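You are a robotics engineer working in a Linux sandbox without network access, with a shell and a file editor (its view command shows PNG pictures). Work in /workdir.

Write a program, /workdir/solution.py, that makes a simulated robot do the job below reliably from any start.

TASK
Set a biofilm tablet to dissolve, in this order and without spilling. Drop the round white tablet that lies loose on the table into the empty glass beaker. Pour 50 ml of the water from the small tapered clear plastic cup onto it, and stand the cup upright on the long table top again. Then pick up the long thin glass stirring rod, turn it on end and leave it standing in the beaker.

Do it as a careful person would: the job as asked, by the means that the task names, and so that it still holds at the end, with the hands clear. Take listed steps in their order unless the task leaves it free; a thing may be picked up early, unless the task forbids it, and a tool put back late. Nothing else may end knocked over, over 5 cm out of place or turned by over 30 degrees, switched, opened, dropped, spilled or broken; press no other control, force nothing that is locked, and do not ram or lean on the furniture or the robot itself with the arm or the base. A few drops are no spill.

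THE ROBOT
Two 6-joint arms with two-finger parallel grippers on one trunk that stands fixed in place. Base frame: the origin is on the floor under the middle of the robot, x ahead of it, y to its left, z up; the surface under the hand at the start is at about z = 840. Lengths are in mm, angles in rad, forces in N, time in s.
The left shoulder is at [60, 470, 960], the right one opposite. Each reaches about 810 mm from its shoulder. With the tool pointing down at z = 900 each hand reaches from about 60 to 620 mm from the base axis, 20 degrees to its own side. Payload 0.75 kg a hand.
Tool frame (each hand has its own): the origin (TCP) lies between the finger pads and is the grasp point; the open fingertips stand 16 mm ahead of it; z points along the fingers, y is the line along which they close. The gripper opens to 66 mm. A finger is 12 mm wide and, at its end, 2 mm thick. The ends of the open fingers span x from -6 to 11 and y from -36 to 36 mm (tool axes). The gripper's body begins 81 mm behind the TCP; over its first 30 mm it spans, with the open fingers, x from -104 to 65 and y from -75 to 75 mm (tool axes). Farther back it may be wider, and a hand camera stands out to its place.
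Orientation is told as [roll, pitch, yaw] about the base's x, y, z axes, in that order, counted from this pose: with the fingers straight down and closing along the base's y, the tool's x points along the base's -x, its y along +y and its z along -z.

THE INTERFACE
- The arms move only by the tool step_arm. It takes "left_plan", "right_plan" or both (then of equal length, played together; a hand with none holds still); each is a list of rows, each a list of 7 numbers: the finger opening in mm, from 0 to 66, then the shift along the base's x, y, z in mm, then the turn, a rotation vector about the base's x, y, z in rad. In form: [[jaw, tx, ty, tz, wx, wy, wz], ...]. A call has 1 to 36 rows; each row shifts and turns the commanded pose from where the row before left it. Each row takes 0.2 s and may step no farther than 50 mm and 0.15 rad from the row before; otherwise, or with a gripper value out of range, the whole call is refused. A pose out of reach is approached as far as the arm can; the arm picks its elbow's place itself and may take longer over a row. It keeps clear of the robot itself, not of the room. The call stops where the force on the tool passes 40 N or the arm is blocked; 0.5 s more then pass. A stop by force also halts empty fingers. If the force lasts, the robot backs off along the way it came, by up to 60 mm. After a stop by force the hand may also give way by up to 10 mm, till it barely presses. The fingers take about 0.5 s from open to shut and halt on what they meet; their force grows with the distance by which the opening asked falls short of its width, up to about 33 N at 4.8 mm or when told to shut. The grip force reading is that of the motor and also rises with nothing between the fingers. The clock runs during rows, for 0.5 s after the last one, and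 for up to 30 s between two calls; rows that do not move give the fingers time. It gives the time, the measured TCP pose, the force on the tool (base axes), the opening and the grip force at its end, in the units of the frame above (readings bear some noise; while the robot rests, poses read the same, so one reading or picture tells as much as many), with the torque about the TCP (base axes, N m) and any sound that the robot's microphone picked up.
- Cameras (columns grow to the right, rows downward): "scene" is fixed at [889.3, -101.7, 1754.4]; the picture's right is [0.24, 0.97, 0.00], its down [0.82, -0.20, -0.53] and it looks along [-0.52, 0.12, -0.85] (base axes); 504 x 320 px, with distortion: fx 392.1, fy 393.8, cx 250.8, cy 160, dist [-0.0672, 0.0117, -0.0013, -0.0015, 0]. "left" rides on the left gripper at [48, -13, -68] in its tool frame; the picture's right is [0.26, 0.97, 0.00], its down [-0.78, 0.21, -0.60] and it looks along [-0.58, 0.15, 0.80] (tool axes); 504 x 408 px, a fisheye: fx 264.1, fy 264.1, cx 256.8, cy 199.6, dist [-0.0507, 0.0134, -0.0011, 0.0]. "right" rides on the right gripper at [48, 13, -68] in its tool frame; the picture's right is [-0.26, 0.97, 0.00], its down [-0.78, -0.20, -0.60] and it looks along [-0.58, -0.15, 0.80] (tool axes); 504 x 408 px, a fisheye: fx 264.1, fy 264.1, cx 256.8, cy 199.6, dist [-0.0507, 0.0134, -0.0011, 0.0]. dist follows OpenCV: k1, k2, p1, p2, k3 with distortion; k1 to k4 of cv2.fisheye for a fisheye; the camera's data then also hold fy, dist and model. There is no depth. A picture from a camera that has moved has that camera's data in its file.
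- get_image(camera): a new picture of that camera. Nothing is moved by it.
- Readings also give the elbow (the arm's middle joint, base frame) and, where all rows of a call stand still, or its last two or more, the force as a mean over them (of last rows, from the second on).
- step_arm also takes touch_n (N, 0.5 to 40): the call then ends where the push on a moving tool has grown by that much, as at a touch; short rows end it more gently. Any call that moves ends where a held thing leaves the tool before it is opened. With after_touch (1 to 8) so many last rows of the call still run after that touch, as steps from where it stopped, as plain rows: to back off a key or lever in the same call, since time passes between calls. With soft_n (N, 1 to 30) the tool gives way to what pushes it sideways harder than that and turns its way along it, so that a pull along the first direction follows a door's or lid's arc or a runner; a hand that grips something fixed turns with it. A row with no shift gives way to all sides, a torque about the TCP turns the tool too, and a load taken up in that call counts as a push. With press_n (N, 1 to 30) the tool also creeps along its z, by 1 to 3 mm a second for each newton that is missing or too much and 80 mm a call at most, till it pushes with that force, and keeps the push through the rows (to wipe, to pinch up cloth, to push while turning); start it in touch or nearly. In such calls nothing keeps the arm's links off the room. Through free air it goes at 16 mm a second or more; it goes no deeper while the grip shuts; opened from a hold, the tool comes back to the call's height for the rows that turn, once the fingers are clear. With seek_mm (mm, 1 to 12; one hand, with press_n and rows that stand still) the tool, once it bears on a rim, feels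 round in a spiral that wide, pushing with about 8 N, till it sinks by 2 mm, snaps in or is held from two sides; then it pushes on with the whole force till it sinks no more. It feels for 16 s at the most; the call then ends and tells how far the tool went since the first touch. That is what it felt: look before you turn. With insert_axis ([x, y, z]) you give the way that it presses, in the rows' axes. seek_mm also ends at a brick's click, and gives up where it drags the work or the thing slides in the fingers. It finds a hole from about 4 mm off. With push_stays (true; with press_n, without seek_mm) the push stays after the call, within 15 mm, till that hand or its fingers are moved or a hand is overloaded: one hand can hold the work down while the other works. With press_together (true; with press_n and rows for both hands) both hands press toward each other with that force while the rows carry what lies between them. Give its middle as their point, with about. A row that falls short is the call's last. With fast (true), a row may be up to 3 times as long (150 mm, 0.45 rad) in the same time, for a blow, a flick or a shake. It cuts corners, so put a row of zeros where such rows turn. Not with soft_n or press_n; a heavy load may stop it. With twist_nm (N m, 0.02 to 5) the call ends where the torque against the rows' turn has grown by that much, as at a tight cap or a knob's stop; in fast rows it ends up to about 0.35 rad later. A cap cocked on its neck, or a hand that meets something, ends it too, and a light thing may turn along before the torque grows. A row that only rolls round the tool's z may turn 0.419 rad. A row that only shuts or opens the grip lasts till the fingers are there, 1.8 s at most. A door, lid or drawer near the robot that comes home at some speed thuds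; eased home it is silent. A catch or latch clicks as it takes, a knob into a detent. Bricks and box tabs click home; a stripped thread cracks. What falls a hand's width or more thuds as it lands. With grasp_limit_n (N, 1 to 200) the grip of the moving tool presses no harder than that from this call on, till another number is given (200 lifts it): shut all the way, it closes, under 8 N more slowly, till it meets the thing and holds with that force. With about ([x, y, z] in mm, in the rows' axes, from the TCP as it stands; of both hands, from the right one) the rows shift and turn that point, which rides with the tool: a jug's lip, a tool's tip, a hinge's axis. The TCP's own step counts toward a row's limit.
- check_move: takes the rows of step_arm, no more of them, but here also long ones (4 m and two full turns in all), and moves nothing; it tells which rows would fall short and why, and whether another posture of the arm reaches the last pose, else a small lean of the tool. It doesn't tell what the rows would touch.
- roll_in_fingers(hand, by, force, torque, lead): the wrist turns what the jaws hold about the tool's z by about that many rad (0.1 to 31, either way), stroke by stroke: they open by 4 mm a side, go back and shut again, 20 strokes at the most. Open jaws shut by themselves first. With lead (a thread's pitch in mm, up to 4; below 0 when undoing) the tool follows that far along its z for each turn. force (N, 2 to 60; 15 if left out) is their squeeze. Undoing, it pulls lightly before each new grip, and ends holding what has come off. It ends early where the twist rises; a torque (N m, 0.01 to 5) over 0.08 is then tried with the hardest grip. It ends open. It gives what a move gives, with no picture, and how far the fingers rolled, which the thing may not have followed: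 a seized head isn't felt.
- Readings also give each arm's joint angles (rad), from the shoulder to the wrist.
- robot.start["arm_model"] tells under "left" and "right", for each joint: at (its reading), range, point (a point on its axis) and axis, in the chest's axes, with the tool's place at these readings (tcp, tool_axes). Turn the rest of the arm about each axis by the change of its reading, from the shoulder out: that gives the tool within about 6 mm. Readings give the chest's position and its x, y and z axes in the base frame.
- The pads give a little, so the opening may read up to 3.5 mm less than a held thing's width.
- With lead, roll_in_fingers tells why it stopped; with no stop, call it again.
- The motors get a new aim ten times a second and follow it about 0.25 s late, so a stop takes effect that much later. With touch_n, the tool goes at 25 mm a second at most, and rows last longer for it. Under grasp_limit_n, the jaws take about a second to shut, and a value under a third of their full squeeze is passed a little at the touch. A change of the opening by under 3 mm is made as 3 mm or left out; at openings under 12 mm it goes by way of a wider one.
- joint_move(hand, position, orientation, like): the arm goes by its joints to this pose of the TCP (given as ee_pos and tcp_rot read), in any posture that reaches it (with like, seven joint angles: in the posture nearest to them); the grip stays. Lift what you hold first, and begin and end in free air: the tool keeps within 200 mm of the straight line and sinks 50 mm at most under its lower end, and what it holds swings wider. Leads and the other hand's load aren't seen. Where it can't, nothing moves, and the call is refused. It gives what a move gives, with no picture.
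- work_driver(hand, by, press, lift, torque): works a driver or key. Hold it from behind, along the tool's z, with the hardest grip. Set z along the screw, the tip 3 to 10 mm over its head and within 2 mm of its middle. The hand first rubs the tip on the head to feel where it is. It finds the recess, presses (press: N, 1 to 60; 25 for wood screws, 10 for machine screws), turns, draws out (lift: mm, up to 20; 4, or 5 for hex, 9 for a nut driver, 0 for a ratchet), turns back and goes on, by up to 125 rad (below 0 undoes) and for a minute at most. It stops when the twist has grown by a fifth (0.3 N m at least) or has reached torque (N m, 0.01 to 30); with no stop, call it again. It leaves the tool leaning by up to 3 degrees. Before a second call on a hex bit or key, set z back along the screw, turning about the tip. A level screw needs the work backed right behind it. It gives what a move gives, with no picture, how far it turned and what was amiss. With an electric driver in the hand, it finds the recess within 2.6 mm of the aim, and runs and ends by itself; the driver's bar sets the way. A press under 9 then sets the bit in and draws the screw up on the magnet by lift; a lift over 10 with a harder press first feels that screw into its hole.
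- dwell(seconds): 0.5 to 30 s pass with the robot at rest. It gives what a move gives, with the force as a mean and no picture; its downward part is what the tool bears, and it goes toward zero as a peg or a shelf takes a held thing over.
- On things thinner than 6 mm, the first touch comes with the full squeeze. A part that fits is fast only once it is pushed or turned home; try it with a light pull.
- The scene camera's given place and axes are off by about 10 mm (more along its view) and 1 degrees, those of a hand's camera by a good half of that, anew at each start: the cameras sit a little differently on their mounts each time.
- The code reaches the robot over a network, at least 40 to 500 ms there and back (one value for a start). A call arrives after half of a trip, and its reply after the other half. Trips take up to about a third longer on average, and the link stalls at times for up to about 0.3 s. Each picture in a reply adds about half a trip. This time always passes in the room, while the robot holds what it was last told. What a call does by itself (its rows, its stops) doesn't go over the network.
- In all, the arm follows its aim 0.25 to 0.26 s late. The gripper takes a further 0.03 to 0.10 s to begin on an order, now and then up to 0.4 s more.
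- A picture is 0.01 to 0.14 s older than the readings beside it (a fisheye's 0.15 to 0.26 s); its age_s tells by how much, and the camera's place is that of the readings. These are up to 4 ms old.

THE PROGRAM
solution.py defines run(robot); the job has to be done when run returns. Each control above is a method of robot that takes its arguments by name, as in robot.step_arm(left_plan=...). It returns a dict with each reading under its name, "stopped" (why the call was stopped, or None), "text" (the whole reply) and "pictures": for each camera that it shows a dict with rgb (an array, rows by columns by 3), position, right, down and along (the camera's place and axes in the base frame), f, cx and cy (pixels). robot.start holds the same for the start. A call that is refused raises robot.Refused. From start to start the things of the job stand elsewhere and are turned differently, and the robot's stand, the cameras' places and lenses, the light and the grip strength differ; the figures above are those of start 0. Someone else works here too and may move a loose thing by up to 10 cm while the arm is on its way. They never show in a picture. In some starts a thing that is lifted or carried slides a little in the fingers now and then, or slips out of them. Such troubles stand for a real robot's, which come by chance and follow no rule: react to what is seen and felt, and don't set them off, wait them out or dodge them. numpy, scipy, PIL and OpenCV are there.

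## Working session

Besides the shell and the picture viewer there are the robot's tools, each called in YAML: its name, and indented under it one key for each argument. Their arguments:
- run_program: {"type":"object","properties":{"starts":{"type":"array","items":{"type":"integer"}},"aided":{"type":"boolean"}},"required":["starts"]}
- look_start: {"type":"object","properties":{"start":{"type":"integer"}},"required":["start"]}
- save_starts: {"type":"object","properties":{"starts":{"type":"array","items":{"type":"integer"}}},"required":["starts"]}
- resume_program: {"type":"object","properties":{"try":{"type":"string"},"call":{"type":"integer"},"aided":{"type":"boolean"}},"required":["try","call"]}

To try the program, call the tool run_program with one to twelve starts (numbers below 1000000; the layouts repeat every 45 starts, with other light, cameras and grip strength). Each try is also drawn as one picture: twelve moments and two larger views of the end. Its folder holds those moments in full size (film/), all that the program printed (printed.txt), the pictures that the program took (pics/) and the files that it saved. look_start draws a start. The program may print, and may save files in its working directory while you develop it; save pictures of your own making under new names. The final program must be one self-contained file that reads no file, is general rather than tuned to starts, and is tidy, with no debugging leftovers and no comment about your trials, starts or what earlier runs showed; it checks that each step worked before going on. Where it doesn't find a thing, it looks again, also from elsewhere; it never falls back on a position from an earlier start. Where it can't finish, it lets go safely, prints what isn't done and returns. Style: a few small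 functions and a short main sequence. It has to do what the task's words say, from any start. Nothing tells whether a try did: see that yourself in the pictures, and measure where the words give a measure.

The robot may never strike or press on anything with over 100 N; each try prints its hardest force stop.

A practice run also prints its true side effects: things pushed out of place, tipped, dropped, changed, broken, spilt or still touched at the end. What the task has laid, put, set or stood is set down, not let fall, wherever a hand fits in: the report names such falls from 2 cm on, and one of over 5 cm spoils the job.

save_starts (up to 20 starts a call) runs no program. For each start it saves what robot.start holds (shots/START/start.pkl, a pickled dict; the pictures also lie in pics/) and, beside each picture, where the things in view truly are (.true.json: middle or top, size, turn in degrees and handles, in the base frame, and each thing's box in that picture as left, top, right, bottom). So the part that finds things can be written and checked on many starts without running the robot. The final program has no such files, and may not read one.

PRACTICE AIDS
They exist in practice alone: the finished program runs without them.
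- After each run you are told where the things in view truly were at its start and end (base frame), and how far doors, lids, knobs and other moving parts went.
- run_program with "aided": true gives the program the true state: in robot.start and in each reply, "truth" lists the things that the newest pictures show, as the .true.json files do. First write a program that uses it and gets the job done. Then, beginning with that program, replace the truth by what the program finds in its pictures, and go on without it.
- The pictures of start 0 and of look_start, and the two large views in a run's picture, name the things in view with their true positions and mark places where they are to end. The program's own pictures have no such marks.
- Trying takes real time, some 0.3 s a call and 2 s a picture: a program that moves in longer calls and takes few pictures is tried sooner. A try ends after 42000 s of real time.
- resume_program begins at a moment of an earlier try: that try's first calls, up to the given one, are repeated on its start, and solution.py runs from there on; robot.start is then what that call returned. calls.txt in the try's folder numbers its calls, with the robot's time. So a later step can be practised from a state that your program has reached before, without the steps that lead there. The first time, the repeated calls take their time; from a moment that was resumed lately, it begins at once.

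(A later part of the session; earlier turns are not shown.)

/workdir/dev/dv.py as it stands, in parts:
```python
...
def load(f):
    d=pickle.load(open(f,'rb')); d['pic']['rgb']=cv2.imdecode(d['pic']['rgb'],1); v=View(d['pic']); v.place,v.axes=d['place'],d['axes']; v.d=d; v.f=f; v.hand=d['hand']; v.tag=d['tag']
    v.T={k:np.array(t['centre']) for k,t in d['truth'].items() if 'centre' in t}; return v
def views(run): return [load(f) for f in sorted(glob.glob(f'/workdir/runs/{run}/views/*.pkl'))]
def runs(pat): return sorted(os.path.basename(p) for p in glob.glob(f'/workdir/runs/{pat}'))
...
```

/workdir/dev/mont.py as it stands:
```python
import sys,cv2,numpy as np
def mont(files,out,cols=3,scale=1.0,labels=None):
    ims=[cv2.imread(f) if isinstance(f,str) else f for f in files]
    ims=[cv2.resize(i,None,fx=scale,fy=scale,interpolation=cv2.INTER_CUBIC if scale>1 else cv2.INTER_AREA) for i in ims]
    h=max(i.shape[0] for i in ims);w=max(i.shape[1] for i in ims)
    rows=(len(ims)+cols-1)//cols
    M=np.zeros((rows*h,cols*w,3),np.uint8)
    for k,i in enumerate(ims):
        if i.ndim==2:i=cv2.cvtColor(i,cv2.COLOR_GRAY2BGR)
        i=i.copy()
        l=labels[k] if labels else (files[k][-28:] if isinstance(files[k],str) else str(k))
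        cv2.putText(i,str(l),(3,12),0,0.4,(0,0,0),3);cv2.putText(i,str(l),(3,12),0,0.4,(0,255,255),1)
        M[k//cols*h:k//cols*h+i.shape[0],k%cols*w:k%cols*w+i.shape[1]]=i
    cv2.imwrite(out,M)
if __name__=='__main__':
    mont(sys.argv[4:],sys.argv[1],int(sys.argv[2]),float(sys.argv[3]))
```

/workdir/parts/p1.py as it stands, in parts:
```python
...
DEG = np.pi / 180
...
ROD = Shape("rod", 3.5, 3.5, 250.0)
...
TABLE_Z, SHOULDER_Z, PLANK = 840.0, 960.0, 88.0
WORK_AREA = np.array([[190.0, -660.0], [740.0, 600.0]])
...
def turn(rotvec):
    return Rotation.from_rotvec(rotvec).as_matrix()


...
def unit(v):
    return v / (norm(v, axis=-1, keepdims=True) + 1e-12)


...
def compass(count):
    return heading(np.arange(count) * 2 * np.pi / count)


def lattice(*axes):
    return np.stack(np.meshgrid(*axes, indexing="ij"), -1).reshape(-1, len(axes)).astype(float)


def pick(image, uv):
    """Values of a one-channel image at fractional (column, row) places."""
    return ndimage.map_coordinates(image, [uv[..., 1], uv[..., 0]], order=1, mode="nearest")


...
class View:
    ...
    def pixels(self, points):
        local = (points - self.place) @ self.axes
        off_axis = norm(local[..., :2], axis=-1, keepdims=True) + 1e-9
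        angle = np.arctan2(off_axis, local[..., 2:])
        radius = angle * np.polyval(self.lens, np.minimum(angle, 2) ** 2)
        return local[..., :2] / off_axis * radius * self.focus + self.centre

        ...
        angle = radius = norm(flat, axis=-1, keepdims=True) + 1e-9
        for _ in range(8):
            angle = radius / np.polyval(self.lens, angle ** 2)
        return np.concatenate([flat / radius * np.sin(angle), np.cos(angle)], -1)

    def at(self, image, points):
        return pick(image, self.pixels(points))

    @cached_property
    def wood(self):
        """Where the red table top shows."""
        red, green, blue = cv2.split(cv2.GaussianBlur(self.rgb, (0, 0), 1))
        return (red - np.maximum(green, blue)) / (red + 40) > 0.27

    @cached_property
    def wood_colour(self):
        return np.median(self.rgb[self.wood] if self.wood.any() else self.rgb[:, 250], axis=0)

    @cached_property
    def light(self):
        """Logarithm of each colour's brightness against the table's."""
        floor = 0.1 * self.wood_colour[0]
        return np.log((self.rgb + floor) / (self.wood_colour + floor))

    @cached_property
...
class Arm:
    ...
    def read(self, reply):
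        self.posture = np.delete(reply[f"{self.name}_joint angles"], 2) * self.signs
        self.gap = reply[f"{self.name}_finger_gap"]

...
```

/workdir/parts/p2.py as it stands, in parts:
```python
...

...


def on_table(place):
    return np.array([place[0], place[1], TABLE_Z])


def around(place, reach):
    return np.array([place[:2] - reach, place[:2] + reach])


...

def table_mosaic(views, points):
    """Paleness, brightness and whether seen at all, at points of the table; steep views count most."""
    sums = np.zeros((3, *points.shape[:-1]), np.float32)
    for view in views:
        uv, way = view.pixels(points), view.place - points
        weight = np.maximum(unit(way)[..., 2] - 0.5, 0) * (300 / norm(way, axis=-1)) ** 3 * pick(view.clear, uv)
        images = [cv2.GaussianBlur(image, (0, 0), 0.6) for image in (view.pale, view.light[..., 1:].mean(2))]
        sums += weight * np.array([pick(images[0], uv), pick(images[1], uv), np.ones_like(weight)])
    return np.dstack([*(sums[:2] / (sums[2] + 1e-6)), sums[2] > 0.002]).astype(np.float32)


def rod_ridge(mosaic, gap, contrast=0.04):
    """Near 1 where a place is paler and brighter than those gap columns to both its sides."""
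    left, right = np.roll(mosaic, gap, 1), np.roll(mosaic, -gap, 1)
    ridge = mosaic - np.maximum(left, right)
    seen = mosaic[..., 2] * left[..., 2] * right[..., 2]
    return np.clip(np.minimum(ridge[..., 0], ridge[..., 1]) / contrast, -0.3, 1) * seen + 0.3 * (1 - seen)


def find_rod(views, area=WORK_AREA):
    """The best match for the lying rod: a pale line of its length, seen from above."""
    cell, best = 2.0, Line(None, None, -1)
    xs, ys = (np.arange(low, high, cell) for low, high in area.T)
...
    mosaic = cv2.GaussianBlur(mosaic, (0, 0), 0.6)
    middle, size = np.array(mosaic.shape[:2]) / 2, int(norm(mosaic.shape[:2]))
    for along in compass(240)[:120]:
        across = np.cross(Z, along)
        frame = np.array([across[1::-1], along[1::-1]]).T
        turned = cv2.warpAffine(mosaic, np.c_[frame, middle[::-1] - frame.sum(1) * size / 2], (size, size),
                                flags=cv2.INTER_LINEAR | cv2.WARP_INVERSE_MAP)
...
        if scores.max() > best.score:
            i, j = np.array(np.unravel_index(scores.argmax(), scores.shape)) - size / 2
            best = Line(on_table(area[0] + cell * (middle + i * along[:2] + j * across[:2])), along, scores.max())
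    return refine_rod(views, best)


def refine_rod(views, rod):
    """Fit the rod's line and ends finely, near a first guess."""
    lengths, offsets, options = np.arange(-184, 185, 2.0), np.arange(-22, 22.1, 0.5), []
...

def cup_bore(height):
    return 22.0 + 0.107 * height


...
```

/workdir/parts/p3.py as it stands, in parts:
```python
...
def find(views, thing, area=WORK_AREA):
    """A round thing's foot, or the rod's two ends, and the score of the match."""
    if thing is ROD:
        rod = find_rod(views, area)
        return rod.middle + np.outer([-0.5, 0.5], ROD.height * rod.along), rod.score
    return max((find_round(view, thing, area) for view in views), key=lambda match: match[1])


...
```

View /workdir/v/a.png

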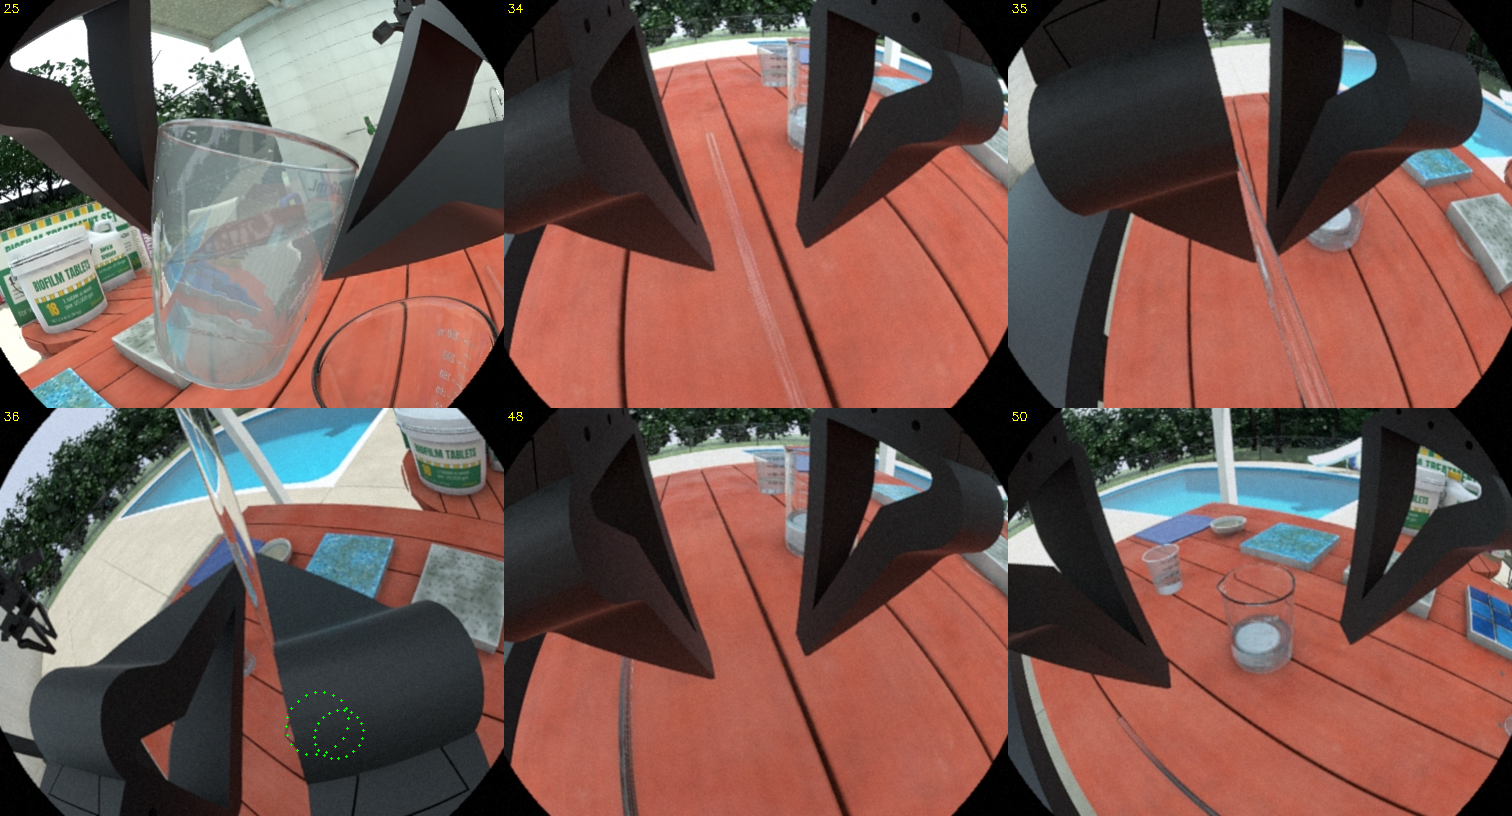

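```bash
cd /workdir; rm -f v/*.png; cat > dev/rodtest.py <<'E'
exec(open('/workdir/dev/dv.py').read())
L=pickle.load(open('/workdir/dev/layouts.pkl','rb'))
def haze(v):
    w=v.wood_colour; return (v.rgb[...,1:].mean(2)-v.rgb[...,0]*w[1:].mean()/w[0])/(w[0]-w[1:].mean())
if __name__=='__main__':
    A=views('024_start16'); S=[]
    for i in (34,48,50,54,55,60):
        S.append(np.clip(80+cv2.GaussianBlur(haze(A[i]),(0,0),.6)*500,0,255).astype(np.uint8)[::-1,::-1].copy())
    mont(S,'v/a.png',3,1)
E
python3 dev/rodtest.py
```

```text
(no output)
```

View /workdir/v/a.png

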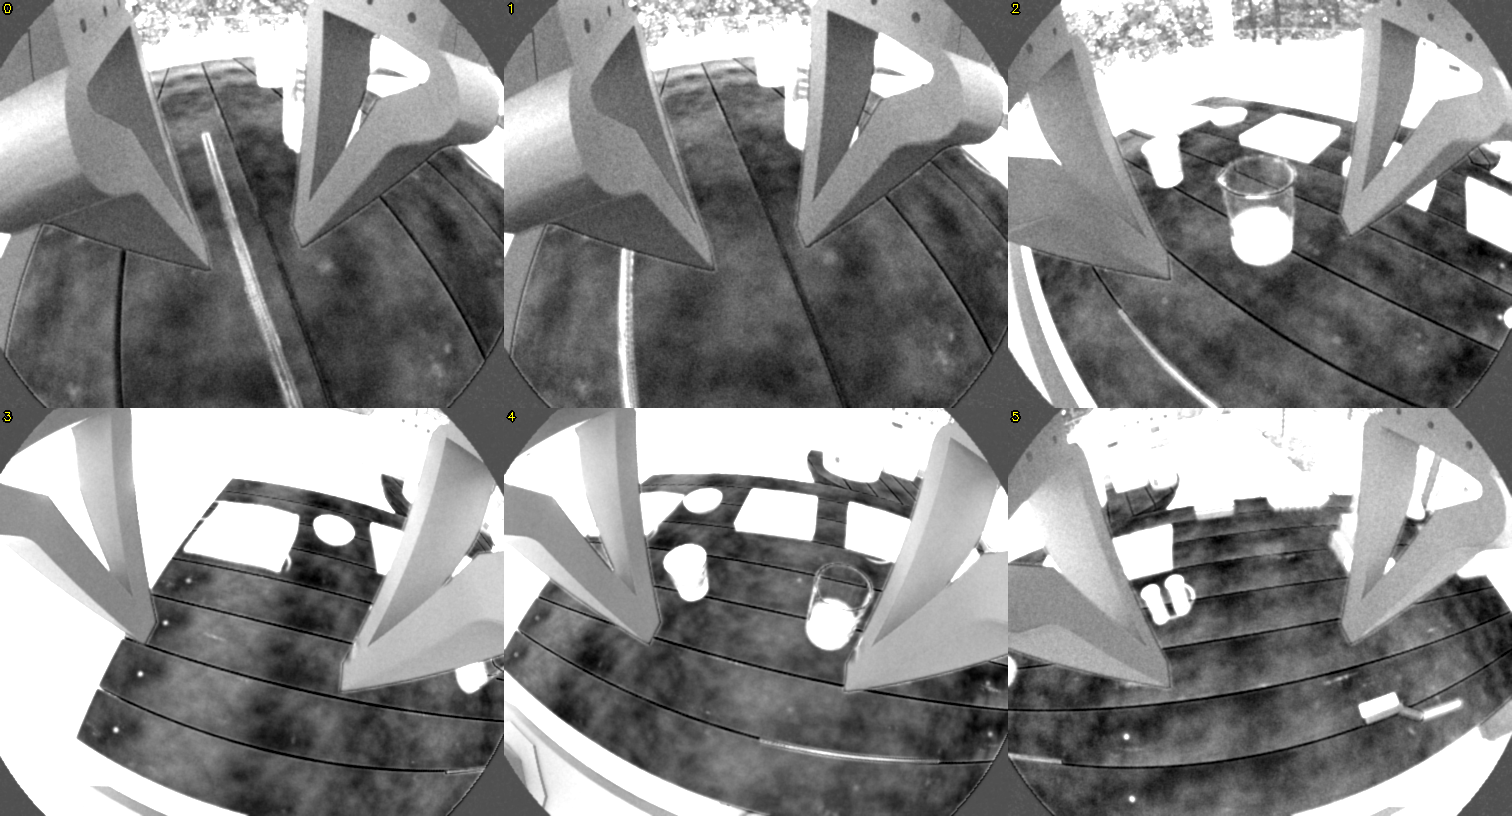

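```bash
cd /workdir; cp parts/p2.py dev/p2_old.py; python3 - <<'E'
p=open('/workdir/parts/p1.py').read()
p=p.replace('''    @cached_property
    def clear(self):''','''    @cached_property
    def haze(self):
        """How much white is mixed in: none on the table and in its seams, a little on glass."""
        red, rest = self.wood_colour[0], self.wood_colour[1:].mean()
        mixed = self.rgb[..., 1:].mean(2) - self.rgb[..., 0] * rest / red
        return cv2.GaussianBlur(mixed / max(red - rest, 20), (0, 0), 0.6)

    @cached_property
    def clear(self):''')
open('/workdir/parts/p1.py','w').write(p)
p=open('/workdir/parts/p2.py').read()
a=p.index('def table_mosaic'); b=p.index('def cup_bore')
p=p[:a]+'''def table_mosaic(views, points):
    """The haze at points of the table, and whether they are seen; near, steep views count most."""
    sums = np.zeros((2, *points.shape[:-1]), np.float32)
    for view in views:
        uv, way = view.pixels(points), view.place - points
        weight = (unit(way)[..., 2] * 300 / norm(way, axis=-1)) ** 4 * pick(view.clear, uv)
        sums += weight * np.array([pick(view.haze, uv), np.ones_like(weight)])
    return np.dstack([sums[0] / (sums[1] + 1e-6), sums[1] > 0.01]).astype(np.float32)


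def rod_ridge(mosaic, gap, contrast=0.05):
    """Near 1 where a place is hazier than the bare table gap columns to both its sides."""
    left, right = np.roll(mosaic, gap, 1), np.roll(mosaic, -gap, 1)
    sides, seen = np.maximum(left, right)[..., 0], (mosaic * left * right)[..., 1]
    ridge = np.clip((mosaic[..., 0] - sides) / contrast, -0.3, 1) * (sides < 0.17)
    return ridge * seen + 0.3 * (1 - seen)


def find_rod(views, area):
    """The best match for the lying rod, a hazy line of its length: its ends and the score."""
    cell, options = 2.0, []
    xs, ys = (np.arange(low, high, cell) for low, high in area.T)
    mosaic = table_mosaic(views, lattice(xs, ys, [TABLE_Z + ROD.top]).reshape(len(xs), len(ys), 3))
    mosaic = cv2.GaussianBlur(mosaic, (0, 0), 0.6)
    centre, size = np.array(mosaic.shape[:2]) / 2, int(norm(mosaic.shape[:2]))
    for along in compass(240)[:120]:
        across = np.cross(Z, along)
        frame = np.array([across[1::-1], along[1::-1]]).T
        turned = cv2.warpAffine(mosaic, np.c_[frame, centre[::-1] - frame.sum(1) * size / 2], (size, size),
                                flags=cv2.INTER_LINEAR | cv2.WARP_INVERSE_MAP)
        scores = cv2.blur(rod_ridge(turned, 3), (1, int(ROD.height / cell)))
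        i, j = np.array(np.unravel_index(scores.argmax(), scores.shape)) - size / 2
        options.append((scores.max(), on_table(area[0] + cell * (centre + i * along[:2] + j * across[:2])), along))
    return refine_rod(views, *max(options, key=lambda option: option[0])[1:])


def refine_rod(views, centre, direction):
    """Fit the rod's line and ends finely, near a first guess."""
    lengths, offsets, options = np.arange(-184, 185, 2.0), np.arange(-22, 22.1, 0.5), []
    for angle in np.arange(-3, 3.1, 0.25) * DEG:
        along = turn(Z * angle) @ direction
        across = np.cross(Z, along)
        points = centre + ROD.top * Z + lengths[:, None, None] * along + offsets[:, None] * across
        strip = cv2.blur(table_mosaic(views, points), (9, 1))
        scores, sharp = (cv2.blur(rod_ridge(strip, 14, contrast), (1, 125))[62:-62, 18:-18]
                         for contrast in (0.05, 0.25))
        i, j = np.unravel_index((scores + sharp).argmax(), scores.shape)
        ends = centre + offsets[18 + j] * across + np.outer(lengths[62 + i] + ROD.height * np.array([-0.5, 0.5]), along)
        options.append((scores[i, j] + sharp[i, j], ends, scores[i, j]))
    return max(options, key=lambda option: option[0])[1:]


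'''+p[b:]
p=p.replace('''Line = namedtuple("Line", "middle along score")


''','')
open('/workdir/parts/p2.py','w').write(p)
p=open('/workdir/parts/p3.py').read()
p=p.replace('''        rod = find_rod(views, area)
        return rod.middle + np.outer([-0.5, 0.5], ROD.height * rod.along), rod.score
''','''        return find_rod(views, area)
''')
open('/workdir/parts/p3.py','w').write(p)
E
cat > dev/rodtest.py <<'E'
exec(open('/workdir/dev/dv.py').read())
from multiprocessing import Pool
L=pickle.load(open('/workdir/dev/layouts.pkl','rb'))
def job(a):
    r,I,T,area=a; V=[load('/workdir/runs/%s/views/%03d.pkl'%(r,i)) for i in I]
    e,s=find_rod(V,WORK_AREA if area is None else around(np.array(T,float),area)); al=unit(e[1]-e[0]); d=e.mean(0)-on_table(T)
    return '%s %s %s score %.2f along %.0f across %.0f'%(r,I[0],V[0].hand[0],s,d@al,d@np.cross(Z,al))
J=[]
for r in runs('009*')+runs('01[2-5]*')+runs('02[34]*'):
    T=L[int(r.split('start')[1])%45]['rod']['centre']
    J+=[(r,range(0,6),T,None),(r,range(6,12),T,None)]
    if r.startswith('009'): J.append((r,[18],T,240))
r='024_start16'
J+=[(r,[i],[390,-23],240) for i in (31,32,33,34,41,42,43,46,47)]+[(r,[i],[320,-9],240) for i in (48,50,51,52)]+[(r,range(i,i+6),[320,-9],None) for i in (54,60,66,72)]
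with Pool(os.cpu_count()) as p:
    R=p.map(job,J)
for i in range(0,len(R),2): print('%-62s'%R[i],*R[i+1:i+2])
E
nproc; python3 dev/rodtest.py
```

```text
2
009_start14 0 l score 0.97 along -3 across 4                   009_start14 6 r score 1.00 along 2 across 7
009_start14 18 r score 0.83 along 1 across 8                   009_start16 0 l score 0.99 along -4 across 4
009_start16 6 r score 0.98 along -2 across 0                   009_start16 18 r score 0.85 along -33 across 1
009_start20 0 l score 0.71 along -4 across 7                   009_start20 6 r score 0.95 along -5 across 2
009_start20 18 r score 0.75 along -5 across 2                  009_start28 0 l score 0.98 along 3 across -5
009_start28 6 r score 0.98 along 7 across -2                   009_start28 18 r score 0.98 along 7 across -3
009_start3 0 l score 0.65 along 6 across 5                     009_start3 6 r score 0.71 along 54 across -1
009_start3 18 r score 0.81 along 11 across 2                   009_start35 0 l score 0.98 along -1 across 4
009_start35 6 r score 0.70 along -8 across 17                  009_start35 18 r score 0.84 along -9 across 4
009_start5 0 l score 0.97 along -3 across 7                    009_start5 6 r score 0.98 along -4 across 1
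009_start5 18 r score 0.79 along -3 across 3                   009_start8 0 l score 0.95 along 11 across -2
009_start8 6 r score 0.98 along 1 across -1                    009_start8 18 r score 0.98 along 3 across -3
012_start0 0 l score 0.86 along 0 across 1                     012_start0 6 r score 0.96 along 2 across 3
012_start30 0 l score 0.99 along -3 across 3                   012_start30 6 r score 0.99 along -3 across 3
013_start0 0 l score 0.86 along 0 across 1                     013_start0 6 r score 0.96 along 2 across 3
014_start20 0 l score 0.73 along -2 across 8                   014_start20 6 r score 0.94 along -3 across 1
015_start20 0 l score 0.71 along -4 across 8                   015_start20 6 r score 0.95 along -5 across 2
023_start16 0 l score 0.99 along -2 across 3                   023_start16 6 r score 0.99 along 2 across -0
024_start16 0 l score 0.99 along -2 across 2                   024_start16 6 r score 0.99 along 2 across 2
024_start16 31 r score 0.88 along 1 across 2                   024_start16 32 r score 0.93 along -1 across 2
024_start16 33 r score 0.95 along 1 across 2                   024_start16 34 r score 0.97 along 7 across 2
024_start16 41 r score 0.93 along 1 across 0                   024_start16 42 r score 0.95 along 3 across 0
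024_start16 43 r score 0.97 along 7 across -1                  024_start16 46 r score 0.93 along 1 across 5
024_start16 47 r score 0.96 along 5 across 5                   024_start16 48 r score 0.54 along -53 across 1
024_start16 50 r score 0.66 along -1 across 1                  024_start16 51 r score 0.56 along -1 across -0
024_start16 52 r score 0.48 along -1 across 2                  024_start16 54 l score 0.93 along 0 across 1
024_start16 60 r score 0.98 along -2 across 1                  024_start16 66 l score 0.92 along 0 across 1
024_start16 72 r score 0.97 along -2 across 1                 
```

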